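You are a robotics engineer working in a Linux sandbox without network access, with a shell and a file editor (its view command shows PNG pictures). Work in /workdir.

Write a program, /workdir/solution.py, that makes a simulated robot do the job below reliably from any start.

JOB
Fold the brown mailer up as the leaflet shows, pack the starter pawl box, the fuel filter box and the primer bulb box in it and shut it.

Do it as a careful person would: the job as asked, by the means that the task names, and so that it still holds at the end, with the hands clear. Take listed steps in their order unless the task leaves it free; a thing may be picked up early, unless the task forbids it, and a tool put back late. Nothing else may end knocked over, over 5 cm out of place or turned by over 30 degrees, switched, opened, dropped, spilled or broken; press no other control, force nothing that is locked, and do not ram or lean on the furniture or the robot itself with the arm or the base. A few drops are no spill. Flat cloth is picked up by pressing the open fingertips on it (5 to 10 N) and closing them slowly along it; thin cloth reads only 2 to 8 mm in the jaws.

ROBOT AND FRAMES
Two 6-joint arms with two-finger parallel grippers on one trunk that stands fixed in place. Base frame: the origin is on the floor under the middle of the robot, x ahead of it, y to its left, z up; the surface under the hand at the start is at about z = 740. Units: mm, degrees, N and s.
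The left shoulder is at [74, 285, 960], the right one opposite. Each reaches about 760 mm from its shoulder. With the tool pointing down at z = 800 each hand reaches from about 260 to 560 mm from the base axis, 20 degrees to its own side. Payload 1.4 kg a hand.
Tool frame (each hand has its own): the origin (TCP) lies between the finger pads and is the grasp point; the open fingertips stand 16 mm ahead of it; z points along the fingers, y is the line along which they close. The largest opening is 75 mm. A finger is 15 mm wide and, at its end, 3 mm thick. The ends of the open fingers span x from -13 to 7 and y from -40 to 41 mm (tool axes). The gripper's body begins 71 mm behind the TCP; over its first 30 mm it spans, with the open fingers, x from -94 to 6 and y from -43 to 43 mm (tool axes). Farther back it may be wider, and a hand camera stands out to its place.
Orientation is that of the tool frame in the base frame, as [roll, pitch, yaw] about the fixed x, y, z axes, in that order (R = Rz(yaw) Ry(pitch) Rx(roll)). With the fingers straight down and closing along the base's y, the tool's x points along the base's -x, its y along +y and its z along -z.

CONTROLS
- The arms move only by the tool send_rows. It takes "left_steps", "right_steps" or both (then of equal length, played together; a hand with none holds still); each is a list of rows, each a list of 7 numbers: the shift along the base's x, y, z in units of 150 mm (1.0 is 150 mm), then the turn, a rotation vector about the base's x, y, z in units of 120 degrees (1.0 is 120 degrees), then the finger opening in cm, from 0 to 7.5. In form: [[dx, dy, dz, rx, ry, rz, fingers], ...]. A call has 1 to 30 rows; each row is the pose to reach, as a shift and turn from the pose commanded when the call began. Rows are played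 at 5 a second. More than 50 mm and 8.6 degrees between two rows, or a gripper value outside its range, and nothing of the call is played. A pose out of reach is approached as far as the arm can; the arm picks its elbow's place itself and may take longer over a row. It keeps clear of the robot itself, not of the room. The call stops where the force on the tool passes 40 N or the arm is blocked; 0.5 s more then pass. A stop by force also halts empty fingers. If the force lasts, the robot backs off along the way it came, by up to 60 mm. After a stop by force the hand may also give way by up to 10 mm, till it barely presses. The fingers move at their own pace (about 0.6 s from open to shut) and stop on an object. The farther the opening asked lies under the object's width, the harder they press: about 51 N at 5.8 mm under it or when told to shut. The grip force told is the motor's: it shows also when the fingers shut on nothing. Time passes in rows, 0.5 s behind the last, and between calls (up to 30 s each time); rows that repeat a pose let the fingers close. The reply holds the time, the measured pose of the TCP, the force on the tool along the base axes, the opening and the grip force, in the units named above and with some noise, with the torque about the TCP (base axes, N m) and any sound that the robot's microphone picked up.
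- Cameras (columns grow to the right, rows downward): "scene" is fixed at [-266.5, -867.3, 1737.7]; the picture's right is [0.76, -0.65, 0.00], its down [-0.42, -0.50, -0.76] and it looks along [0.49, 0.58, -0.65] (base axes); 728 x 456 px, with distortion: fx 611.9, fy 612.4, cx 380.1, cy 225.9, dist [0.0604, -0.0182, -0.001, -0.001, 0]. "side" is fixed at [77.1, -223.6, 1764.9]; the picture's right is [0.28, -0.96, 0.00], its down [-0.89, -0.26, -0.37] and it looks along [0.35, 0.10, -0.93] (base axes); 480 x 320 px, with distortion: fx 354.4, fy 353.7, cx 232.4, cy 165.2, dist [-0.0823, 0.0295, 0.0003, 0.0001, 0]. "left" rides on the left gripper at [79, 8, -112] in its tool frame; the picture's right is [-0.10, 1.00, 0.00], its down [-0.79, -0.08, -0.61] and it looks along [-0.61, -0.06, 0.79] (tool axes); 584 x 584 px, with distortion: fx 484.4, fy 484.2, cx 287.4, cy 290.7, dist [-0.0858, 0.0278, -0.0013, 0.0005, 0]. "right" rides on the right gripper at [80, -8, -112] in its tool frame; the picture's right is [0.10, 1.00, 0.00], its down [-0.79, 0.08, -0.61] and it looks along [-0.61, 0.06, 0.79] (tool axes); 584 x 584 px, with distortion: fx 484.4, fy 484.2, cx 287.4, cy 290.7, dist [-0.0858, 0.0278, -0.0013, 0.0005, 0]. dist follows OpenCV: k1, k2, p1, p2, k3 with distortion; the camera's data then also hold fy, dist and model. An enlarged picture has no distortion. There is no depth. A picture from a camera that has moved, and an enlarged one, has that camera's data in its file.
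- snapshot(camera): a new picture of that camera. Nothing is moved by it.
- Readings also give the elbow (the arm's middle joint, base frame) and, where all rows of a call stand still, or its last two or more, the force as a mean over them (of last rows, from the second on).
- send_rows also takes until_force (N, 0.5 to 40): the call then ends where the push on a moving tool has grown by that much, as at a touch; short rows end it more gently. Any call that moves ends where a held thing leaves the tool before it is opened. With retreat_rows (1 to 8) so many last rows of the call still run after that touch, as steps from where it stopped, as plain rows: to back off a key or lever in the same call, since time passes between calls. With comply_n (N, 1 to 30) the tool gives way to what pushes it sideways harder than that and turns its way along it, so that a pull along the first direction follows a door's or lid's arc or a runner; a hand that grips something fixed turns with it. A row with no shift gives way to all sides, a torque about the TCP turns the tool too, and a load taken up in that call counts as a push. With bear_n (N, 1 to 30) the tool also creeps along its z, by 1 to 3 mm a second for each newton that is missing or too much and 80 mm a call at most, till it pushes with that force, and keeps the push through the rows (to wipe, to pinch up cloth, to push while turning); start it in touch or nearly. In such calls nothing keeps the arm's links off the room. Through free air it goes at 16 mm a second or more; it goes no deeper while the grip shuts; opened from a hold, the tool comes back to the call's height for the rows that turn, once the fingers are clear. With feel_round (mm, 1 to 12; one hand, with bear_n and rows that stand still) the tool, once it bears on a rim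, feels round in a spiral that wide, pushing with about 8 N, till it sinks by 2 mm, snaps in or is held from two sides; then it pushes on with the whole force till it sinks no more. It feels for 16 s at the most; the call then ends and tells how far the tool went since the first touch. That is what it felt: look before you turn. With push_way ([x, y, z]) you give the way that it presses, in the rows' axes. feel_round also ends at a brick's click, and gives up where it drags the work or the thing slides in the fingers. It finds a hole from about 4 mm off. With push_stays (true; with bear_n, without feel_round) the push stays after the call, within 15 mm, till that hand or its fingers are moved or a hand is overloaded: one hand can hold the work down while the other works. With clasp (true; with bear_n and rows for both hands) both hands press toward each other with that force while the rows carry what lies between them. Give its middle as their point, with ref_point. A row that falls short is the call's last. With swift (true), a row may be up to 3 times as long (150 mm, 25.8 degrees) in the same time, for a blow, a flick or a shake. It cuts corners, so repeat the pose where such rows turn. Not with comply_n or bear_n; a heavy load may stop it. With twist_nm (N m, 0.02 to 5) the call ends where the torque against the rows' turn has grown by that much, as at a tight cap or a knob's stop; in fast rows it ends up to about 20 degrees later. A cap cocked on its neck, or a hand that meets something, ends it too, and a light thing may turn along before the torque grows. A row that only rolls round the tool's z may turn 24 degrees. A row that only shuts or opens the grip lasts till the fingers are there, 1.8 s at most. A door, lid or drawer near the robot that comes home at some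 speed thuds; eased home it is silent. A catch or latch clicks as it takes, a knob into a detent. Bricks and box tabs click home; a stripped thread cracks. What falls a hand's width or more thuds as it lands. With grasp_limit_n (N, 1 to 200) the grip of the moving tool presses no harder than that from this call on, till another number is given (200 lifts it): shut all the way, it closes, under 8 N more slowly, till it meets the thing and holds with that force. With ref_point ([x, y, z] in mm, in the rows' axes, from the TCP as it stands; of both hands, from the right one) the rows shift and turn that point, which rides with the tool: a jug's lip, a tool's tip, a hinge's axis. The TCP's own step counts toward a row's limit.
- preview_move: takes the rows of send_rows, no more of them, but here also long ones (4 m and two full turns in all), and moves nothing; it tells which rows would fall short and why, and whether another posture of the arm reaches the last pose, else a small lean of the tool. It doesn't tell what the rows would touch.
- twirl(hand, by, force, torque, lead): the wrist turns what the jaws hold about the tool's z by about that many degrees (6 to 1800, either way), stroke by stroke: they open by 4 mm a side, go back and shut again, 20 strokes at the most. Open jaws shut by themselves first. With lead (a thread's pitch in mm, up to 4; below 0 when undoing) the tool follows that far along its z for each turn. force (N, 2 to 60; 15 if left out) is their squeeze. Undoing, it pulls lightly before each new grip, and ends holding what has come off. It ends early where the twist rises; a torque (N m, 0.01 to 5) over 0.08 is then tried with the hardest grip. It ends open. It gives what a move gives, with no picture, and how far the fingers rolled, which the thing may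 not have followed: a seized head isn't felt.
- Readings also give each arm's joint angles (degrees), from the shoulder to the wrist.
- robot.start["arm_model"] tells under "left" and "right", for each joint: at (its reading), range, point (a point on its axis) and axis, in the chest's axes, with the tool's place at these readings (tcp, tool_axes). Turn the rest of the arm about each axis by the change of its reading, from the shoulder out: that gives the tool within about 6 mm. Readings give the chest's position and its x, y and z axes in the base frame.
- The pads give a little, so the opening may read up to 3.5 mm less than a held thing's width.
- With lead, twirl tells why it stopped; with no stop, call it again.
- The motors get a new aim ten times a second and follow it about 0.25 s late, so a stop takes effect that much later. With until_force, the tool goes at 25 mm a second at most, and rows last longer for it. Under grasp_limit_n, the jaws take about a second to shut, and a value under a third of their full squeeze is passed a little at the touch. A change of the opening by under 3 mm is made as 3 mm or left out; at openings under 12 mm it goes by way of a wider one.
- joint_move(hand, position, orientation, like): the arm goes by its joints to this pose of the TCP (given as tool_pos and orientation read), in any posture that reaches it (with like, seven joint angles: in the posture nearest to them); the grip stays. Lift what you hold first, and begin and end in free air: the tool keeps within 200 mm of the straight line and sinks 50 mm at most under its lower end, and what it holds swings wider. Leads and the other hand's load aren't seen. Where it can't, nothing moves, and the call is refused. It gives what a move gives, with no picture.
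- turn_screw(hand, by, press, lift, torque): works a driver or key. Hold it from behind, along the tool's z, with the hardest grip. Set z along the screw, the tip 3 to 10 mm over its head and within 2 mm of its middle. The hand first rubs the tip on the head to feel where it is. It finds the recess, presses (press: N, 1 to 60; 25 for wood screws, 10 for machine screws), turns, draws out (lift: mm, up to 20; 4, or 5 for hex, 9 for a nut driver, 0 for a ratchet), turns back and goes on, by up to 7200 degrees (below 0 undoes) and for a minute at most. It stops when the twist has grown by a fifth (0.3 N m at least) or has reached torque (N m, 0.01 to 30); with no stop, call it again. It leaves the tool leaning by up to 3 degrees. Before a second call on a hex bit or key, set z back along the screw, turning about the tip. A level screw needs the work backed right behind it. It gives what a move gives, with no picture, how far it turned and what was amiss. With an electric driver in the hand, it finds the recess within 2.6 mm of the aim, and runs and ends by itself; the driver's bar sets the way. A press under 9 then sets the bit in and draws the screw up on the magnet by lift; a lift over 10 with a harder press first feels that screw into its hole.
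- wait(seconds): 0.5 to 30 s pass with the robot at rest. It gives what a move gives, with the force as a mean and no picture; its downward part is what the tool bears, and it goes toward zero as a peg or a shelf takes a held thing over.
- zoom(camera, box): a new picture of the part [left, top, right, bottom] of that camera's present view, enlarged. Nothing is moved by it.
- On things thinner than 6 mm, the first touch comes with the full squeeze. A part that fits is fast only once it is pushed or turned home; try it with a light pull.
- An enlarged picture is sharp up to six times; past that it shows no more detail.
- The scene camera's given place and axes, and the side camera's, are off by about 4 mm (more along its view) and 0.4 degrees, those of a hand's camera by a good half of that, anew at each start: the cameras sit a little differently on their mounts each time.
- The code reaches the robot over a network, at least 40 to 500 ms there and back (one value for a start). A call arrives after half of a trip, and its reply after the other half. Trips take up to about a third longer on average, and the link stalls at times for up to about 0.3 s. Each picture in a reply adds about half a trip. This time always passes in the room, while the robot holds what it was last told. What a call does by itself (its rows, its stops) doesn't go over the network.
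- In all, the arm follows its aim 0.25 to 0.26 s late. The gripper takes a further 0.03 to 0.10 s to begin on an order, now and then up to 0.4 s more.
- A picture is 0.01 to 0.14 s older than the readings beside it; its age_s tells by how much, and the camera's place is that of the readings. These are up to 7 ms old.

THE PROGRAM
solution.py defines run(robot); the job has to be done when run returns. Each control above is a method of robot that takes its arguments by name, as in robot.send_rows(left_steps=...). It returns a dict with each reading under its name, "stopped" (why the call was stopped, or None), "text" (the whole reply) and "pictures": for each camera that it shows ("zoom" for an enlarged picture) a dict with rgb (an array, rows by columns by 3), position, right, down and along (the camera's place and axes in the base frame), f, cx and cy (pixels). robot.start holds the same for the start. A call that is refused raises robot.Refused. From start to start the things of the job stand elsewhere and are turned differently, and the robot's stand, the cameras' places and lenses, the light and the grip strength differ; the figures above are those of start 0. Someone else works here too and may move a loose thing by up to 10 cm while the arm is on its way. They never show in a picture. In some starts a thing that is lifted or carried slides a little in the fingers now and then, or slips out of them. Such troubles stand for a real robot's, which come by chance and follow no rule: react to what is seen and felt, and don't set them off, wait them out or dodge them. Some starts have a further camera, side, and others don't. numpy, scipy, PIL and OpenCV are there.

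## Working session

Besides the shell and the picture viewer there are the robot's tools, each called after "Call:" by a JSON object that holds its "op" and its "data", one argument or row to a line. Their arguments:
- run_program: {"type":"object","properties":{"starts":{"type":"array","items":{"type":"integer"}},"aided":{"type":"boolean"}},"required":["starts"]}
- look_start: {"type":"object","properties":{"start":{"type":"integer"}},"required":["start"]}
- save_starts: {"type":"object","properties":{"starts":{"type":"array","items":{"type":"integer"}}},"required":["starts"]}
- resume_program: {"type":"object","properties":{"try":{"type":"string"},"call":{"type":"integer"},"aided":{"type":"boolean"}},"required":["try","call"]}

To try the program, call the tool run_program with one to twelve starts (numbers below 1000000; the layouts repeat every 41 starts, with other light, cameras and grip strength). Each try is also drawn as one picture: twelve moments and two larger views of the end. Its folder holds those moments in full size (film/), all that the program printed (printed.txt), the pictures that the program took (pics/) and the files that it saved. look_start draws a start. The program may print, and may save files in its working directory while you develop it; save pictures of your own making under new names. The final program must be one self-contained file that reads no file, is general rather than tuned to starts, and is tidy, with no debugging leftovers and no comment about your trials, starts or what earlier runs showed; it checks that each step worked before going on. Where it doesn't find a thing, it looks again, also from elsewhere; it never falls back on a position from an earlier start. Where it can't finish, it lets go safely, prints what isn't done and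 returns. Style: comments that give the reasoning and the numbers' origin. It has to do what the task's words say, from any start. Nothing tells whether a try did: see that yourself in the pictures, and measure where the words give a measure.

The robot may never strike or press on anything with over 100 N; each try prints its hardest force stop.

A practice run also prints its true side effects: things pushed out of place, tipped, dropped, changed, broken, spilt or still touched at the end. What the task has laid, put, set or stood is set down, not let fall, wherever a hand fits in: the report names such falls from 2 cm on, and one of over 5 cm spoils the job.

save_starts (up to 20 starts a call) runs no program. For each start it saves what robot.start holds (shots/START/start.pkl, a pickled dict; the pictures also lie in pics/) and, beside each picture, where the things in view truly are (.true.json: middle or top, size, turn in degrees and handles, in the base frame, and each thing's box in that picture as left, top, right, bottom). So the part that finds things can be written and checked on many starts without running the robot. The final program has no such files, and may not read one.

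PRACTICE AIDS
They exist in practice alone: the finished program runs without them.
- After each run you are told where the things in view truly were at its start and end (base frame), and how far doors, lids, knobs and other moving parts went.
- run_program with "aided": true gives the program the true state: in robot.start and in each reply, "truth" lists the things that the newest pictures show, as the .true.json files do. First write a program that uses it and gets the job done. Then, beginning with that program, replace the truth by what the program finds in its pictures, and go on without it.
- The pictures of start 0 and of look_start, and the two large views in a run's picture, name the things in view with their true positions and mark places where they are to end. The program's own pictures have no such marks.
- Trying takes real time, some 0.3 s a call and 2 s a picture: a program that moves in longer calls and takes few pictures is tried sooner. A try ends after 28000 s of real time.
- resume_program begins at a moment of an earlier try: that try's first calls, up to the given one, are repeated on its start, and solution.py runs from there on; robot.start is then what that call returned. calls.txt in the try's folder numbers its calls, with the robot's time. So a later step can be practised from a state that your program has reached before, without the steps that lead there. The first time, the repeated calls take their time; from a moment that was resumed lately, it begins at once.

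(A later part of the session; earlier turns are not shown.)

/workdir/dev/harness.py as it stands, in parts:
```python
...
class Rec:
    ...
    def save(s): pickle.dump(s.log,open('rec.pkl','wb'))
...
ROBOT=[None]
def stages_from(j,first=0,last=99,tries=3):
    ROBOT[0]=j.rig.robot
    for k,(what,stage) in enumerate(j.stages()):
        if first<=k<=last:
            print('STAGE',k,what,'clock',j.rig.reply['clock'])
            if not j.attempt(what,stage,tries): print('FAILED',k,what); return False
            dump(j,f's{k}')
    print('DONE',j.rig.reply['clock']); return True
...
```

View /tmp/v.png

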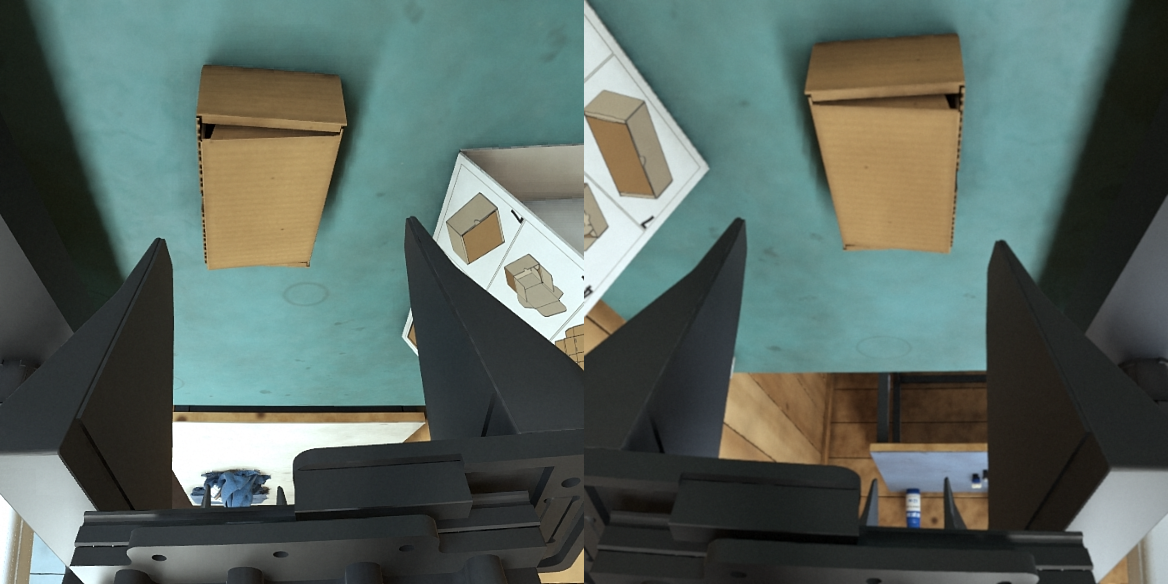

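View /workdir/runs/105_start150/film.png

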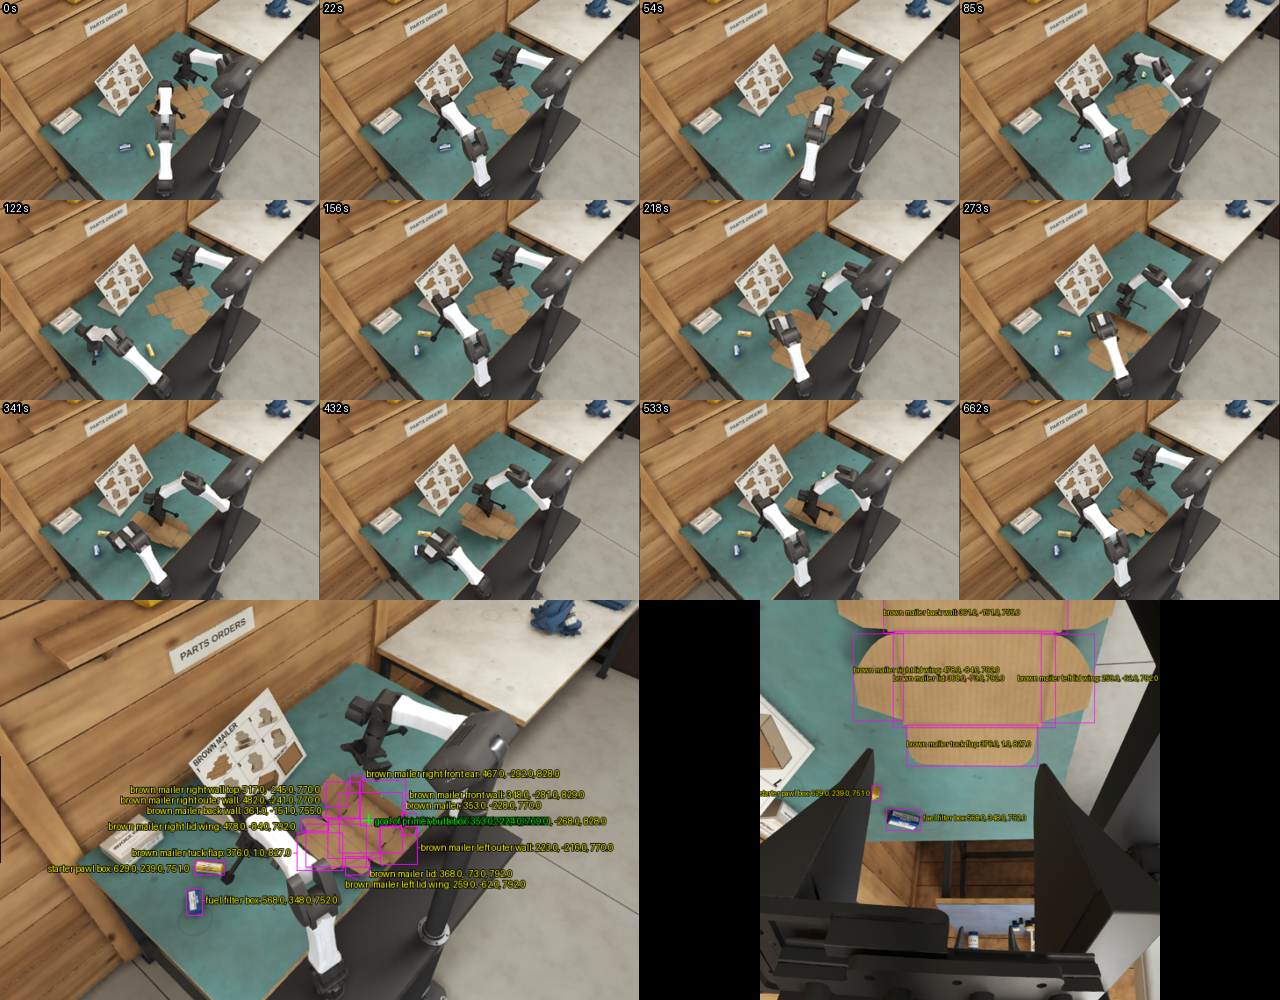

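```bash
cd /workdir; cat src/g_fold.py | sed -n 1,175p; ls runs/105_start150/pics/*.png | xargs -n1 basename | tr '\n' ' '
```

```text
    # ------------------------------------------------------------ basic moves on the card

    def approach(self, name, P, R, opening, height=60.0, finger=0):
        """Come over P through free air and down to just above it."""
        self.travel(name, Step(P + height * UP, R, opening, finger=finger))
        self.rig.move(**{name: Step(P + 10 * UP, finger=finger)})
        self.rig.settle(name)

    def hold(self, name, P, R, push, opening=POKE, height=90.0):
        """Come down on P and keep pressing there, so that the mailer stays put."""
        self.approach(name, P, R, opening, height)
        self.confirm(name)
        self.rig.move(**{name: [Step(P), Step(P, push=push)]}, speed=12, pause=1)

    def crack(self, name, crease, radius, top, squeeze, lift):
        """Bend a flat flap up by friction, so that it keeps a gap to the bench. Tells the angle it got to.

        One finger stands on the bench and presses its pad against the flap's cut edge. The pad must be nearly
        upright to meet the 3 mm edge at its foot; a lean of 4 degrees just keeps the other finger off the card.
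        """
        rig, arm = self.rig, self.rig.arms[name]
        R = crease.leaning(4)
        outer = np.sign(R[:, 1] @ crease.out)
        self.approach(name, crease.at(radius + 12, 0), R, 70, 40, outer)
        rig.move(**{name: [Step(crease.at(radius + 12, 0), push=-3 * UP, finger=outer),
                           Step(crease.at(radius, 0), push=crease.way(-squeeze, -4), finger=outer)]}, speed=8, pause=1)
        self.note('edge', name)
        best = 0.0
        for angle in np.arange(5, top + 25, 5):
            push = crease.turned(-squeeze, -lift * min(1, .17 + angle / 15), angle)
            rig.move(**{name: Step(crease.polar(radius, angle, 1), push=push, finger=outer)}, speed=10)
            P, R = arm.pose()
            tip = P + outer * arm.gap / 2 * R[:, 1]
            reached, held = crease.angle_at(tip, 1), np.linalg.norm(tip - crease.at(0, MID)) > radius - 14
            self.note(f'crack {angle} {reached:.0f} r{np.linalg.norm(tip - crease.at(0, MID)):.1f}', name)
            best = max(best, reached) if held else best
            if reached > top or not held:
                break
        if held:
            lower = [Step(crease.polar(radius, angle, 1), push=crease.turned(-squeeze, -1, angle), finger=outer) for angle in (20, 13)]
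            rig.move(**{name: lower + [Step(crease.polar(radius, 13, 1), finger=outer), Step(crease.polar(radius + 20, 13), finger=outer)]})
        else:
            rig.move(**{name: [Step(tip + 25 * UP, finger=outer),
                               Step(crease.at(radius + 12, (tip - crease.origin) @ UP + 30), finger=outer)]})
        return best

    def get_under(self, name, crease, radius, depth, top, squeeze, lift, flat):
        """Bring the shut fingertips `depth` under a flap; if it lies `flat` on the bench, bend it up first."""
        rig = self.rig
        for attempt in range(4):
            if (flat or attempt) and self.crack(name, crease, radius, top, squeeze, lift) < top - 6 and attempt % 2 == 0:
                continue
            self.travel(name, Step(crease.at(radius + 24, 50), crease.leaning(52), 0))
            rig.move(**{name: Step(crease.at(radius + 17, 12))})
            rig.move(**{name: Step(crease.at(radius + 15, 2), push=-1.5 * UP)}, speed=10)
            self.note('down', name)
            height = (rig.arms[name].pose()[0] - crease.origin) @ UP + .5
            rig.move(**{name: [Step(crease.at(radius + 13, height)),
                               Step(crease.at(radius - depth, height), push=crease.way(-2, 0))]}, speed=10)
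            self.note('under', name)
            if rig.miss(name) @ crease.out < depth - 3:
                return
            rig.move(**{name: [Step(crease.at(radius + 15, 3)), Step(crease.at(radius + 20, 40))]})
        raise Trouble("a flap could not be lifted off the bench")

    def sweep(self, name, crease, path, moment, most=14.0):
        """Push a panel round its crease. `path` lists radius, angle and tool axes.

        The arm is soft, so each step is sent with the force that the last one turned out to need.
        """
        rig, arm = self.rig, self.rig.arms[name]
        for radius, angle, R in path:
            normal = crease.turned(0, -1, angle)
            rig.move(**{name: Step(crease.polar(radius, angle, TOUCH), R, push=moment / radius * normal)}, speed=14)
            lag = -rig.miss(name) @ normal
            self.note(f'sweep {radius:.0f} {angle:.0f} M{moment:.0f} lag {lag:.1f} at {crease.angle_at(arm.pose()[0], TOUCH):.0f}', name)
            moment = np.clip(moment + .7 * lag / arm.give(normal) * radius, 0, most * radius)
        return crease.angle_at(arm.pose()[0], TOUCH)

    # ------------------------------------------------------------ the front and back walls

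    def wall_creases(self, m, front=28, back=50):
        """For the blank lying across: the hand on the front wall's side, the other, and the two walls' creases.

        They are taken a little aside, away from the robot; that also misses the front wall's thumb notch.
        """
        far = np.sign(m.way(1, 0)[0])
        return (*(HANDS if m.way(0, -1)[1] > 0 else HANDS[::-1]), Crease(m, "front", front * far), Crease(m, "back", back * far))

    def behind_front(self, crease):
        """The pose that holds the floor down while the front wall is raised, leaning out of the wall's way."""
        return crease.at(-72, 5), turn(crease.out * np.sign(crease.out[1]), 10) @ leaning(-crease.out, 45, BACKWARD)

    def wall_ease(self, m):
        """How easily the hands take the outermost poses of raising the two walls, with the blank lying at m."""
        near, far, c, b = self.wall_creases(m)
        return min(self.ease(near, [(c.at(5, 30), c.leaning(4)), (c.at(100, 50), c.leaning(52)), (c.polar(48, 70), c.leaning(70)),
                                    (c.polar(48, 150), c.leaning(70)), (c.at(-36, 95), c.leaning(15))]),
                   self.ease(far, [self.behind_front(c), (b.polar(195, 35), b.leaning(4)), (b.at(253, 50), b.leaning(52)),
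                                   (b.polar(48, 150), b.leaning(70))]))

    def easing_off(self, crease, angle):
        """The steps that let an overbent wall come back."""
        return [Step(crease.polar(48, a, TOUCH), push=crease.turned(0, -f, a))
                for a, f in ((145, 5), (120, 3), (95, 1), (70, 0)) if a < angle] + [Step(crease.at(100, 60), crease.leaning(52))]

    def raise_front(self):
        rig, m = self.rig, self.mailer
        near, far, c, _ = self.wall_creases(m)
        self.hold(far, *self.behind_front(c), c.way(5.5, -20))
        self.get_under(near, c, 63, 15, 26, 14, 6, m.angles["front"] < 14)
        rig.move(**{near: Step(c.polar(48, 18, TOUCH), push=c.turned(-4, -4, 18))}, speed=10)
        self.sweep(near, c, [(48, a, c.leaning(np.interp(a, [60, 130], [52, 70]))) for a in (35, 50, 68, 86, 104, 122, 134)], 220)
        rig.move(**{near: self.easing_off(c, 134)}, speed=14)
        rig.move(**{far: [Step(c.at(-72, 5)), Step(c.at(-76, 55)), Step(c.at(-150, 100))]})
        m.angles["front"] = 62

    def raise_back(self):
        """Lift the lid by its far edge, then slide down it to the back wall, which the lid alone would not bend far enough."""
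        rig, m = self.rig, self.mailer
        near, far, c, b = self.wall_creases(m)
        self.hold(near, c.at(-36, 5), c.leaning(15), c.way(-2, -16))
        self.get_under(far, b, 229, 26, 26, 6, 2, m.angles["back"] < 8)
        path = [(203, 8), (203, 18), (203, 30), (200, 45), (195, 60), (180, 75), (140, 85), (100, 90), (70, 95),
                (48, 100), (48, 112), (48, 124), (48, 135)]
        self.sweep(far, b, [(r, a, b.leaning(np.interp(a, [90, 130], [52, 70]))) for r, a in path], 200)
        rig.move(**{far: self.easing_off(b, 135)}, speed=14)
        self.lift_off(near)
        m.angles.update(back=65, lid=-3)

    def squeeze_walls(self):
        """Overbend both walls against each other, so that they stay nearly upright and the mailer stays put."""
        rig, m = self.rig, self.mailer
        near, far, c, b = self.wall_creases(m, 20, 20)
        creases = {near: c, far: b}
        for name, crease in creases.items():
            self.travel(name, Step(crease.at(90, 45), crease.leaning(55), 0))
        rig.move(**{name: Step(crease.polar(48, 42, 12)) for name, crease in creases.items()})
        for angle, force in ((70, 1), (85, 2), (100, 3), (115, 4), (130, 5), (142, 8), (150, 13)):
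            rig.move(**{name: Step(k.polar(48, angle, TOUCH), k.leaning(np.interp(angle, [70, 130], [55, 70])),
                                   push=k.turned(0, -force, angle)) for name, k in creases.items()}, speed=12)
        rig.wait(15)  # a crease that is held bent springs back less
        self.note('squeezed', *HANDS)
        rig.move(**{name: self.easing_off(crease, 150) for name, crease in creases.items()}, speed=14)
        m.angles.update({wall + "ear" + tag: -12 for wall in ("front", "back") for tag in "RL"}, front=88, back=87)

    def pinch_pose(self, mailer, aside, camera):
        """Fingertips astride the standing front wall, 28 mm down from its top."""
        crease = Crease(mailer, "front", aside)
        angle = min(90, mailer.angles["front"])
        return crease.polar(35, angle), leaning(crease.out, 90 - angle, camera * crease.along)

    def carry(self, stages):
        """Take the mailer by its front wall and slide it through the stages, as far as one hold allows."""
        rig = self.rig

        def merit(choice):
            name, eases = choice[0], []
            for stage in stages:
                P, R = self.pinch_pose(stage, *choice[1:])
                ease = self.ease(name, [(P, R), (P + 60 * UP, R)])
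                if ease < 6 or stage.way(0, -1)[1] * rig.arms[name].side < -.75:
                    break
                eases.append(ease)
            return len(eases), min(eases, default=0)

        choice = max(((name, aside, camera) for name in HANDS for aside in (-45, 45) for camera in (-1, 1)), key=merit)
        name, count = choice[0], merit(choice)[0]
        if count < 2:
            raise Trouble("the front wall is out of reach")
        poses = [self.pinch_pose(stage, *choice[1:]) for stage in stages[:count]]
        P, R = poses[0]
        self.travel(name, Step(P + 50 * UP, R, 40))
        self.confirm(name)
000_left.png 000_right.png 000_scene.png 000_side.png 004_left.png 006_right.png 008_left.png 009_right.png 012_left.png 013_right.png 015_left.png 016_right.png 019_left.png 020_right.png 022_left.png 023_right.png 024_scene.png 027_left.png 029_left.png 032_left.png 034_left.png 036_left.png 039_left.png 043_left.png 047_right.png 050_right.png 052_right.png 055_right.png 057_right.png 060_right.png 062_right.png 068_left.png 082_left.png 100_left.png 101_right.png 112_left.png 113_right.png 123_left.png 124_right.png 134_left.png 135_right.png 140_right.png 175_left.png 176_right.png 179_left.png 215_left.png 216_right.png 233_left.png 234_right.png 235_left.png 236_right.png 242_left.png 245_left.png 246_right.png 249_left.png 274_left.png 275_right.png 292_left.png 293_right.png 294_left.png 295_right.png 297_left.png 311_left.png 312_right.png 328_left.png 329_right.png 330_left.png 331_right.png 333_left.png 345_left.png 346_right.png 362_left.png 363_right.png 364_left.png 365_right.png 
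```

```bash
cd /workdir; cat src/fa_plan.py; cat src/c_card.py
```

```text
    # ------------------------------------------------------------ where the work is done

    def route(self, start, goal):
        """Stages for sliding the mailer to `goal`, bowed aside where something is in the way, and by how much room is still short."""
        low = start.points()
        low = start.local(low[low[:, 2] < BENCH + 70][::5])
        ends = [m.at(0, 46) for m in (start, goal)]  # the flat blank fits a circle of 250 mm round this point
        count = int(max(3, abs(wrap(goal.yaw - start.yaw)) / 6, np.linalg.norm(ends[1] - ends[0]) / 20))
        best = np.inf, None
        for size, way in [(0, 0)] + [(size, way) for size in (30, 60, 100) for way in range(0, 360, 45)]:
            if size / 10 > best[0]:
                break
            stages, short = [], 0
            for f in np.linspace(0, 1, count + 1):
                yaw = start.toward(goal, f).yaw
                middle = (1 - f) * ends[0] + f * ends[1] + size * np.sin(np.pi * f) * heading(way)
                m = Mailer(*(middle - 46 * heading(yaw + 90))[:2], yaw, start.angles)
                room = Chart.read(self.bench.free, m.at(0, 0) + low @ m.axes.T).min()
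                short = max(short, min(30, 150 * f) - room, 70 - Chart.read(self.bench.inland, middle))
                stages.append(m)
            best = min(best, (short + size / 10, stages), key=lambda b: b[0])
        return best[1], best[0]

    def plan(self):
        """Choose where the walls are raised and where the mailer is finished, and mark the bench that this needs.

        The fingers must stand upright on the bench to lift a flap's edge, and reach no farther than x = 450 that way.
        So the front and back walls are raised with the blank lying across, each on one hand's side, and the rest is done
        with its front toward the robot.
        """
        def zone(m, u, front, back):
            return np.array([m.at(-u, front), m.at(u, front), m.at(u, back), m.at(-u, back)])

        def overhang(points):
            return max(0, 20 - Chart.read(self.bench.inland, np.array(points)).min())

        def station_cost(m):
            crowded = max(0, 30 - self.bench.free[Chart.draw([zone(m, 330, -130, 130)])].min())
            return (abs(m.x - 398) + abs(m.y) / 2 + 3 * abs(m.yaw + 90)
                    + 5 * (overhang([m.at(u, v) for u, v in ((-250, 0), (250, 0), (-98, -45), (98, -45))]) + crowded))

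        def stage_cost(m):
            crowded = max(0, 30 - self.bench.free[Chart.draw([zone(m, 90, -220, 390)])].min())
            short = self.route(self.mailer, m)[1] + self.route(m.bent(front=84, back=78), self.station)[1]
            return (abs(m.x - 370) / 2 + abs(abs(m.y) - 30) / 2 + abs(wrap(m.yaw - self.mailer.yaw))
                    + 5 * (overhang([m.at(0, v) + [x, 0, 0] for x in (-10, 70) for v in (-140, 305)]) + crowded + short))

        stations = [Mailer(x, y, yaw) for x in (398, 410) for y in range(-60, 61, 20) for yaw in range(-98, -81, 4)]
        self.station = min(stations, key=station_cost)
        self.stage = min((Mailer(x, s * y, 90 + 83 * s) for s in (1, -1) for x in (345, 370, 395) for y in (0, 30, 60)), key=stage_cost)
        slides = self.route(self.mailer, self.stage)[0] + self.route(self.stage.bent(front=84, back=78), self.station)[0]
        hands = [zone(self.stage, 130, -250, 420), zone(self.station, 290, -140, 130)]
        shadow = zone(self.station, 125, 0, 400)  # a box there could not be reached past the standing lid
        self.needed = Chart.distance(Chart.draw([face for m in slides for face in m.faces()] + hands + [shadow]))
        self.log('plan', self.station.place(), station_cost(self.station), self.stage.place(), stage_cost(self.stage))

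    # ------------------------------------------------------------ sliding the flat blank

    def drag(self, stages):
        """Press both hands on the flat blank and slide it through the stages, as far as one hold allows.

        The fingertips grip the card better than the card grips the bench.
        """
        rig = self.rig
        spots = np.mgrid[-200:201:25, -100:275:25].reshape(2, -1).T
        on_card = [any(cv2.pointPolygonTest(np.float32(panel[3]), tuple(map(float, p)), False) >= 0 for panel in PANELS.values())
                   for p in spots]
        spots = spots[on_card & (cKDTree(BORDER).query(spots)[0] > 18)]
        tracks = np.array([[m.at(u, v, THICK) for m in stages] for u, v in spots])
        axes = {name: leaning([-.5, arm.side, 0], 18, BACKWARD) for name, arm in rig.arms.items()}
        left, right = (np.array([[self.ease(name, [(P + 15 * BACKWARD, axes[name]), (P + 40 * UP, axes[name])]) > 10
                                  for P in track] for track in tracks])
                       & (Chart.read(self.bench.inland, tracks) > 15) for name in HANDS)
        apart = tracks[:, None] - tracks
        counts = np.cumprod(left[:, None] & right & (apart[..., 1] > 150), axis=2).sum(2)
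        off_middle = np.linalg.norm((tracks[:, None] + tracks).mean(2) / 2 - [370, 0, BENCH], axis=2)
        merit = 1000 * counts - abs(np.linalg.norm(apart[:, :, 0], axis=2) - 250) - off_middle
        pair = np.unravel_index(merit.argmax(), merit.shape)
        count = counts[pair]
        if count < 2:
            raise Trouble("the blank is out of reach")
        ways = {name: tracks[k, :count] for name, k in zip(HANDS, pair)}
        for name in HANDS:
            self.travel(name, Step(ways[name][0] + 40 * UP, axes[name], POKE))
        rig.move(**{name: [Step(way[0]), Step(way[0], push=-7 * UP)] for name, way in ways.items()}, speed=12, pause=1)
        self.note(f'drag {spots[list(pair)].tolist()} {count}/{len(stages)}', *HANDS)
        rig.move(**{name: [Step(b, push=3.5 * unit(b - a + 1e-3) - 7 * UP) for a, b in zip(way, way[1:])]
                    for name, way in ways.items()}, speed=12, pause=1)
        self.note('dragged', *HANDS)
        self.mailer = stages[count - 1]
        rig.move(**{name: [Step(way[-1]), Step(way[-1] + 50 * UP)] for name, way in ways.items()})

    def lay_across(self):
        for _ in range(6):
            self.clear_boxes()
            self.observe()
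            m = self.mailer
            if np.hypot(m.x - self.stage.x, m.y - self.stage.y) < 30 and self.wall_ease(m) > 12:
                return
            self.drag(self.route(m, self.stage)[0])
        raise Trouble("the blank did not follow the fingers")


# ---------------------------------------------------------------- the mailer's shape

# Mailer frame: origin under the middle of the floor panel, u to the right, v to the back, z up. Outlines and creases
# were measured in pictures of the flat blank. Each entry: parent, a point of the crease, the way the panel extends
# from it, and its outline.
THICK = 3.0
MID = THICK / 2


def mirrored(half):
    return half + [(-u, v) for u, v in half[::-1] if u]


def panel_table():
    table = {
        "floor": (None, (0, 0), (0, 0), [(98.3, -56.6), (98.3, 56.6), (-98.3, 56.6), (-98.3, -56.6)]),
        "front": ("floor", (0, -56.5), (0, -1),
                  mirrored([(0, -108.5), (5.3, -110), (9.2, -113.8), (10.7, -119.2), (95.1, -119.2), (95.1, -56.6)])),
        "back": ("floor", (0, 56.5), (0, 1), mirrored([(95.1, 56.6), (95.1, 119.6)])),
        "lid": ("back", (0, 119.6), (0, 1), mirrored([(87.6, 119.6), (87.6, 229.2)])),
        "tuck": ("lid", (0, 229.2), (0, 1),
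                 mirrored([(82.5, 229.2), (82.5, 264.2), (81.2, 272.2), (76.3, 279.4), (68.8, 284.1), (61.3, 285.5)])),
    }
    for s, tag in ((1, "R"), (-1, "L")):
        def add(name, parent, crease, outline):
            points = [(s * u, v) for u, v in outline]
            table[name + tag] = (parent, (s * crease, 0), (s, 0), points if s > 0 else points[::-1])

        ear = [(95.1, 59.8), (143.3, 59.8), (146.8, 63.6), (146.8, 101.2), (122.2, 115.2), (95.1, 117.5)]
        inner = [(168.2, -53.4), (228.7, -50.7), (228.7, -40.5), (231.4, -38.6), (231.4, -20.4), (228.7, -18.6)]
        add("outer", "floor", 98.3, [(98.3, -56.8), (103.3, -57.7), (161.2, -57.7), (161.2, 57.7), (103.3, 57.7), (98.3, 56.8)])
        add("top", "outer" + tag, 161.2, [(161.2, -53.7), (168.2, -53.4), (168.2, 53.4), (161.2, 53.7)])
        add("inner", "top" + tag, 168.2, inner + [(u, -v) for u, v in inner[::-1]])
        add("backear", "back", 94.9, ear)
        add("frontear", "front", 94.9, [(u, -v) for u, v in ear[::-1]])
        add("wing", "lid", 87.0, [(87.6, 122.2), (95.3, 123.3), (105.3, 127.7), (114.5, 134.2), (123.1, 142.8), (132, 154.4),
                                  (140.8, 168.7), (140.8, 203.2), (87.6, 222.2)])
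    return table


def panel_points(outline, spacing):
    """Points along a panel's border and all over it, on its middle plane."""
    outline = np.array(outline, np.float32)
    border = [np.linspace(a, b, int(np.linalg.norm(b - a) / spacing) + 2) for a, b in zip(outline, np.roll(outline, -1, 0))]
    grid = np.mgrid[-235:235:spacing, -120:290:spacing].reshape(2, -1).T
    points = np.vstack(border + [p for p in grid if cv2.pointPolygonTest(outline, tuple(map(float, p)), False) > 0])
    return np.c_[points, np.full(len(points), MID)]


PANELS = panel_table()
PANEL_POINTS = {name: panel_points(panel[3], 8) for name, panel in PANELS.items()}
PANEL_FACES = {name: np.array([[(u, v, z) for u, v in panel[3]] for z in (0, THICK)]) for name, panel in PANELS.items()}


class Mailer:
    """Where the mailer lies and how far each crease is bent."""

    def __init__(self, x, y, yaw, angles=None):
        self.x, self.y, self.yaw = x, y, yaw
        self.angles = dict.fromkeys(PANELS, 0.0) | (angles or {})
        self.axes = turn(UP, yaw)

    def place(self):
        return np.array([self.x, self.y, self.yaw])

    def bent(self, **angles):
        return Mailer(*self.place(), self.angles | angles)

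    def toward(self, goal, share):
        change = goal.place() - self.place()
        return Mailer(*(self.place() + share * np.r_[change[:2], wrap(change[2])]), self.angles)

    def at(self, u, v, z=0.0):
        return np.array([self.x, self.y, BENCH]) + self.axes @ [u, v, z]

    def way(self, u, v, z=0.0):
        return self.axes @ [u, v, z]

    def local(self, P):
        return (np.asarray(P, float) - self.at(0, 0)) @ self.axes

    def frames(self):
        """For each panel the turn and shift that take its flat (u, v, z) to the room."""
        out = {}
        for name, (parent, crease, outward, _) in PANELS.items():
            if parent is None:
                out[name] = self.axes, self.at(0, 0)
                continue
            R, t = out[parent]
            bend = turn([outward[1], -outward[0], 0], self.angles[name])
            pivot = np.array([*crease, MID])
            out[name] = R @ bend, t + R @ (pivot - bend @ pivot)
        return out

    def points(self):
        return np.vstack([PANEL_POINTS[name] @ R.T + shift for name, (R, shift) in self.frames().items()])

    def faces(self):
        return [face for name, (R, shift) in self.frames().items() for face in PANEL_FACES[name] @ R.T + shift]
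```

```bash
cd /workdir; python3 -c "
from PIL import Image, ImageDraw
ns='134_left 135_right 175_left 176_right 215_left 216_right 233_left 234_right 235_left 236_right 242_left 245_left 246_right 274_left 275_right 292_left 293_right 364_left'.split()
W=Image.new('RGB',(6*300,3*300))
for i,n in enumerate(ns):
    x=Image.open('runs/105_start150/pics/%s.png'%n).convert('RGB').crop((42,0,542,420)).resize((300,252))
    ImageDraw.Draw(x).text((4,4),n,fill=(255,255,0))
    W.paste(x,(300*(i%6),252*(i//6)))
W.crop((0,0,1800,756)).save('/tmp/v.png')
"; sed -n 175,215p src/g_fold.py; grep -n snapshot runs/105_start150/calls.txt | tail -34 | tr '\n' ';'
```

```text
        self.confirm(name)
        rig.move(**{name: Step(P)})
        rig.settle(name)
        rig.move(**{name: Step(opening=0)}, grasp_limit_n=25, pause=4)
        self.note(f'pinched {choice} {count}/{len(stages)}', name)
        rig.move(**{name: [Step(P + 3 * UP, R) for P, R in poses]}, speed=18)
        rig.settle(name)
        self.note('carried', name)
        self.mailer = stages[count - 1]
        rig.move(**{name: Step(opening=30)}, pause=1)
        rig.move(**{name: Step(poses[-1][0] + 60 * UP)})
        self.park(name)

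    def lift_off(self, name):
        P = self.rig.arms[name].step.P
        self.rig.move(**{name: [Step(P), Step(P + 100 * UP)]})

    def let_go(self, name, opening=OPEN):
        step = self.rig.arms[name].step
        self.rig.move(**{name: [Step(step.P), Step(opening=opening), Step(), Step(), Step(step.P - 70 * step.R[:, 2])]})

    def hold_wall(self, name, low=False):
        """Hold the mailer by its front wall, near the hand's own end; that also stands the wall upright.

        A low hand leans far out and leaves the room over the mailer to the other one.
        """
        rig, m, s = self.rig, self.mailer, -self.rig.arms[name].side
        aside, up, lean, force = (58, 48, 48, 9) if low else (65, 32, 22, 15)
        P, R = m.at(s * aside, -56.5, up), leaning(m.way(s, 0), lean, m.way(s, 0))
        astride = P + m.way(0, -up * cosd(m.angles["front"]))
        self.travel(name, Step(astride - 60 * R[:, 2], R, 30 if low else 44))
        self.confirm(name)
        rig.move(**{name: [Step(astride), Step(P)]})
        rig.move(**{name: Step(opening=0)}, grasp_limit_n=50, pause=3)
        self.note(f'pinched {rig.arms[name].gap}', name)
        if not .8 < rig.arms[name].gap < 5:
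            raise Trouble("the front wall was not where it had been seen")
        rig.move(**{name: Step(push=-force * UP)}, speed=14)
        self.note('holding', name)
        m.angles["front"] = 90
        m.x, m.y = m.at(0, rig.miss(name) @ m.way(0, 1))[:2]
115:115 238.8 s snapshot;146:146 287.5 s snapshot;147:147 287.8 s snapshot;150:150 293.0 s snapshot;183:183 352.1 s snapshot;184:184 352.3 s snapshot;199:199 399.5 s snapshot;200:200 399.7 s snapshot;201:201 402.2 s snapshot;202:202 402.4 s snapshot;207:207 411.2 s snapshot;210:210 417.7 s snapshot;211:211 417.9 s snapshot;214:214 423.6 s snapshot;237:237 466.1 s snapshot;238:238 466.4 s snapshot;253:253 514.4 s snapshot;254:254 514.6 s snapshot;255:255 515.6 s snapshot;256:256 515.9 s snapshot;258:258 521.0 s snapshot;271:271 539.9 s snapshot;272:272 540.1 s snapshot;287:287 587.8 s snapshot;288:288 588.0 s snapshot;289:289 589.1 s snapshot;290:290 589.4 s snapshot;292:292 594.0 s snapshot;303:303 612.8 s snapshot;304:304 613.0 s snapshot;319:319 658.9 s snapshot;320:320 659.2 s snapshot;321:321 661.6 s snapshot;322:322 662.0 s snapshot;
```

View /tmp/v.png

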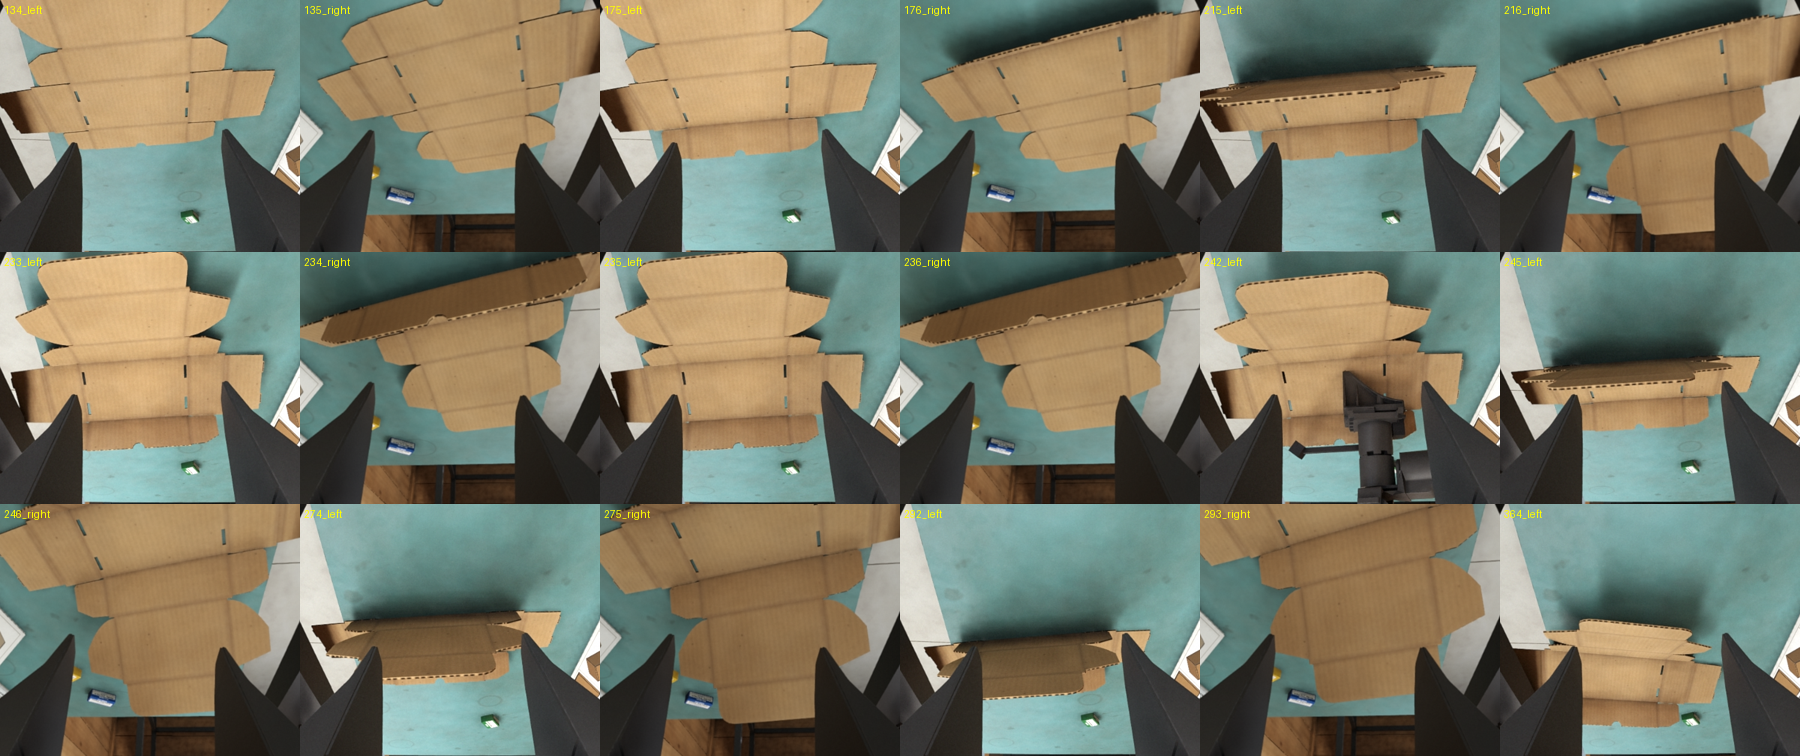

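```bash
cd /workdir; cat dev/mk.sh; ls dev; cat /tmp/e.py; cat dev/harness.py 2>/dev/null | head -150
```

```text
#!/bin/bash
# mk.sh [run-prefix tag]
cd /workdir; cat src/*.py dev/harness.py /tmp/e.py > solution.py
if [ -n "$1" ]; then d=$(ls -d runs/$1* | head -1); echo "STATE='''$(cat $d/state_$2.txt)'''" >> solution.py; grep "CHECKPOINT $2 " $d/log.txt; tail -1 $d/calls.txt; fi
python3 -m py_compile solution.py
apex.py
bodyfit.py
cal.pkl
cal1.py
cal2.py
cal3.py
cal4.py
clear.py
common.py
dry.py
e_roll.py
e_scoop.py
evalfit.py
extreme.py
final.py
geo.py
harness.py
kin.py
kp.py
kp2.py
l2.sh
lag.py
lay.py
lg.sh
lib0.py
load.py
mk.sh
mont.py
moves.py
nud.py
obs.py
plot.py
rect.png
scan.py
selffit.py
show.sh
vis.py
xrange.py
def experiment(robot,j,g,m): ROBOT[0]=robot; stages_from(j,0,11,4)


# ======== development harness
import pickle, base64, zlib, time
np.set_printoptions(precision=1, suppress=True, linewidth=200)
def print(*a):
    with open('log.txt','a') as f: f.write(' '.join(str(x) for x in a)+'\n')
def truth(r): return {t['name'].replace('brown mailer ','').replace('brown mailer','M'):t for t in r.get('truth',[])}
SHORT={'front wall':'F','back wall':'B','lid':'L','tuck flap':'T','right outer wall':'RO','right wall top':'RT','right inner wall':'RI','left outer wall':'LO','left wall top':'LT','left inner wall':'LI','right front ear':'RFe','right back ear':'RBe','left front ear':'LFe','left back ear':'LBe','right lid wing':'Rw','left lid wing':'Lw'}
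def angles(r):
    t=truth(r); m=t.get('M',{})
    return f"M{[int(x) for x in m.get('centre',[])]} {m.get('yaw')} t{m.get('tilt')} "+' '.join(f"{SHORT[k]}={t[k]['now']:.1f}" for k in SHORT if k in t and abs(t[k]['now'])>0.4)
class Rec:
    def __init__(s,robot): s._r=robot; s.start=robot.start; s.Refused=robot.Refused; s.log=[('start',{},robot.start)]
    def __getattr__(s,n):
        if n.startswith('__'): raise AttributeError(n)
        def f(**k):
            r=getattr(s._r,n)(**k); s.log.append((n,k,r)); return r
        return f
    def save(s): pickle.dump(s.log,open('rec.pkl','wb'))
def true_mailer(r,old=None):
    t=truth(r); m=t['M']; M=Mailer(*m['centre'][:2],m['yaw'],old and old.angles)
    for k,n in NAMES.items():
        if k in t: M.angles[n]=t[k]['now']
    return M
NAMES={'front wall':'front','back wall':'back','lid':'lid','tuck flap':'tuck','right outer wall':'outerR','right wall top':'topR','right inner wall':'innerR','left outer wall':'outerL','left wall top':'topL','left inner wall':'innerL','right front ear':'frontearR','right back ear':'backearR','left front ear':'frontearL','left back ear':'backearL','right lid wing':'wingR','left lid wing':'wingL'}
def dump(job,tag):
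    r=job.rig.robot; job.rig.robot=None; rep=job.rig.reply; job.rig.reply=None; job.views=[]
    def flat(o):
        if isinstance(o,(Rig,Arm,ArmModel,Step,Mailer,Sample,Job,Stance,Box,Bench)): return {'__c':type(o).__name__,**{k:flat(v) for k,v in o.__dict__.items()}}
        if isinstance(o,dict): return {k:flat(v) for k,v in o.items()}
        if isinstance(o,(list,tuple)): return type(o)(flat(v) for v in o)
        return o
    open(f'state_{tag}.txt','w').write(base64.b85encode(zlib.compress(pickle.dumps(flat(job)))).decode())
    job.rig.robot=r; job.rig.reply=rep; print('CHECKPOINT',tag,'clock',rep['clock'],'calls',len(r.log)-1)
def restore(robot,text):
    def un(o):
        if isinstance(o,dict) and '__c' in o:
            x=object.__new__(globals()[o['__c']]); x.__dict__.update({k:un(v) for k,v in o.items() if k!='__c'}); return x
        if isinstance(o,dict): return {k:un(v) for k,v in o.items()}
        if isinstance(o,(list,tuple)): return type(o)(un(v) for v in o)
        return o
    job=un(pickle.loads(zlib.decompress(base64.b85decode(text)))); fresh=Job(robot)
    for k,v in fresh.__dict__.items(): job.__dict__.setdefault(k,v)
    for k,v in fresh.rig.__dict__.items(): job.rig.__dict__.setdefault(k,v)
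    for a in job.rig.arms.values(): a.step.push=np.r_[a.step.push,0,0,0][:6]; a.__dict__.setdefault('refused',[])
    job.rig.robot=robot; job.rig.reply=robot.start; return job
def say(job,tag,*hands):
    g=job.rig; m=job.mailer
    print(tag,*[f"{h[0]} {m.local(g.arms[h].pose()[0])} miss {g.miss(h)@m.axes} F{g.arms[h].push()@m.axes} o{g.arms[h].gap:.0f}" for h in hands],angles(g.reply),*[l for l in g.reply['text'].split('\n') if l.startswith('heard')])
def peek(job,X,half=70,cam='scene'):
    v=View(PICS[cam]); c=v.project(X); H,W=v.rgb.shape[:2]; hw=half*W/H; c=np.clip(c,[hw,half],[W-hw,H-half])
    return job.rig.robot.zoom(camera=cam,box=[int(c[0]-hw),int(c[1]-half),int(c[0]+hw),int(c[1]+half)])
Job.note=lambda j,tag,*h: say(j,tag,*h)
FING=np.array([(0,2,-5,5),(-6,4,-22,10),(-8,9,-45,14),(-32,10,-52,13),(-10,13,-70,16),(-45,13,-70,16),(-80,13,-76,14)],float)
BODY=np.array([(-10,30,-92,17),(-10,-30,-92,17),(-78,30,-92,17),(-78,-30,-92,17),(-44,25,-95,21),(-44,-25,-95,21),(-82,0,-112,16),(-44,0,-125,30),(-44,0,-160,30),(20,2,-138,6),(50,5,-138,6),(86,8,-137,16)],float)
def balls(side,q,op):
    P,R,pts,ax=chain(side,q)
    b=np.vstack([(FING+[0,op/2,0,0])*[1,s,1,1] for s in(1,-1)]+[BODY*[1,side,1,1]])
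    return np.vstack([P+b[:,:3]@R.T,pts[4],pts[4]+68*ax[4],pts[3],(pts[3]+pts[4])/2]),np.r_[b[:,3],36,33,42,36]
def armgap(ql,ol,qr,orr,fingers=True):
    c1,r1=balls(1,ql,ol); c2,r2=balls(-1,qr,orr); D=np.linalg.norm(c1[:,None]-c2,axis=2)-r1[:,None]-r2
    if not fingers: D[:14,:14]=999; D[[0,1,7,8]]=999; D[:,[0,1,7,8]]=999
    return D.min()
def posed(name,P,R,op,push=(0,0,0),finger=0):
    a=Arm(name); a.model=ArmModel(a.side,np.zeros(23)); q=inverse(a.side,np.asarray(P,float)-finger*op/2*R[:,1],R)
    return None if q is None else (q,q+a.load(q,np.asarray(push,float))*(1/STIFFNESS+ArmModel(1).flex),op)
def report(l,r):
    if l is None or r is None: return 'unreachable'
    return f"margin {margin(l[0]):.0f}/{margin(l[1]):.0f} {margin(r[0]):.0f}/{margin(r[1]):.0f} body {body_clearance(1,l[1]):.0f} {body_clearance(-1,r[1]):.0f} gap real {armgap(l[0],l[2],r[0],r[2]):.0f} cmd {armgap(l[1],l[2],r[1],r[2],False):.0f}"
PICS={}
def run(robot):
    robot=Rec(robot)
    try:
        if 'STATE' in globals():
            j=restore(robot,STATE); PICS['scene']=robot.snapshot(camera='scene')['pictures']['scene']
        else: j=Job(robot); PICS['scene']=robot.start['pictures']['scene']
        Rig.note=lambda g,tag,*h: say(j,tag,*h)
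        experiment(robot,j,j.rig,j.mailer)
    except Exception:
        import traceback; print(traceback.format_exc()[-900:]); print(robot.log[-1][2]['text'][:400])
    for n,k,r in robot.log:
        r.pop('pictures',None) if n!='start' else None
    pickle.dump(OBS,open('obs.pkl','wb'))
    robot.save()
def look(j,tag='',cam='side'):
    j.rig.robot.snapshot(camera=cam); j.rig.take(j.rig.robot.wait(seconds=.5)); j.mailer=true_mailer(j.rig.reply,j.mailer); say(j,tag)
def adopt(j):
    for n,a in j.rig.arms.items(): a.read(j.rig.reply)
Job.log=lambda j,*a: print(*[np.round(x,1) if isinstance(x,(float,list,np.ndarray)) else x for x in a])

OBS=[]
_fit_mailer=fit_mailer
def fit_mailer(evidence,mailer,flaps):
    t0=time.process_time(); log=ROBOT[0].log; T={}
    for n,k,r in log[-len(evidence):]: T.update(truth(r))
    tr={n:T[k]['now'] for k,n in NAMES.items() if k in T}; tp=[*T['M']['centre'][:2],T['M']['yaw']] if 'M' in T else None
    OBS.append(dict(call=len(log)-1,prior=(mailer.place(),dict(mailer.angles)),flaps=flaps,truth=(tp,tr),ev=[(e.view.C,e.view.R,e.view.K,e.view.dist,zlib.compress((e.known+e.inside).astype(np.uint8).tobytes())) for e in evidence]))
    m=_fit_mailer(evidence,mailer,flaps)
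    d=lambda a,b: np.r_[a[0]-b[0],a[1]-b[1],wrap(a[2]-b[2])]
    print('OBS',len(log)-1,f't{log[-1][2].get("clock",0):.0f}',np.r_[m.x,m.y,wrap(m.yaw)],'moved',d(m.place(),mailer.place()),'err',d(m.place(),tp) if tp else None,f'fit {mismatch(evidence,m)/max(1,sum(e.inside.sum() for e in evidence)):.3f} cpu {time.process_time()-t0:.1f}',*[f'{f} {m.angles[f]:.0f}/{tr.get(f,np.nan):.0f}' for f in PANELS if f in flaps or abs(m.angles[f]-tr.get(f,m.angles[f]))>12])
    return m
ROBOT=[None]
def stages_from(j,first=0,last=99,tries=3):
    ROBOT[0]=j.rig.robot
    for k,(what,stage) in enumerate(j.stages()):
        if first<=k<=last:
            print('STAGE',k,what,'clock',j.rig.reply['clock'])
            if not j.attempt(what,stage,tries): print('FAILED',k,what); return False
            dump(j,f's{k}')
    print('DONE',j.rig.reply['clock']); return True
def _attempt(self, what, stage, tries=4):
    for k in range(tries):
        try:
            if k: self.recover()
            stage(); return True
        except Trouble as trouble: print(f"While {what}: {trouble}.")
        except Exception:
            import traceback; print(f"While {what}: BUG",traceback.format_exc()[-900:])
    return False
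Job.attempt=_attempt
```

```bash
cd /workdir; cat > /tmp/e.py <<'E'
def experiment(robot,j,g,m): ROBOT[0]=robot; stages_from(j,0,11,1)
E
dev/mk.sh; cat dev/lg.sh dev/l2.sh
```

```text
#!/bin/bash
# lg.sh run start from-pattern count [drop-keys]
grep -v "^travel" $(ls -d /workdir/runs/$1_start$2)/log.txt | grep -A$4 -m1 -E "$3" | sed -E 's/\[ +/[/g; s/  +/ /g; s/, 74[12]\]/]/; s/ t0//; s/ (RT|RI|Rw|Lw|LT|LI|RO|LO|T|L|LBe|RBe)=-?[01]\.[0-9]//g' | sed -E "s/ (${5:-zz})=[-0-9.]+//g" | cut -c1-${6:-190}
#!/bin/bash
# l2.sh run start from count [dropkeys] [width] : compact log
dev/lg.sh "$1" "$2" "$3" "$4" "${5:-zz}" 400 | sed -E 's/ M\[[^]]*\] -?[0-9.]+//; s/miss \[[^]]*\] //g; s/(=-?[0-9]+)\.[0-9]/\1/g; s/ cpu [0-9.]+//' | cut -c1-${6:-150}
```

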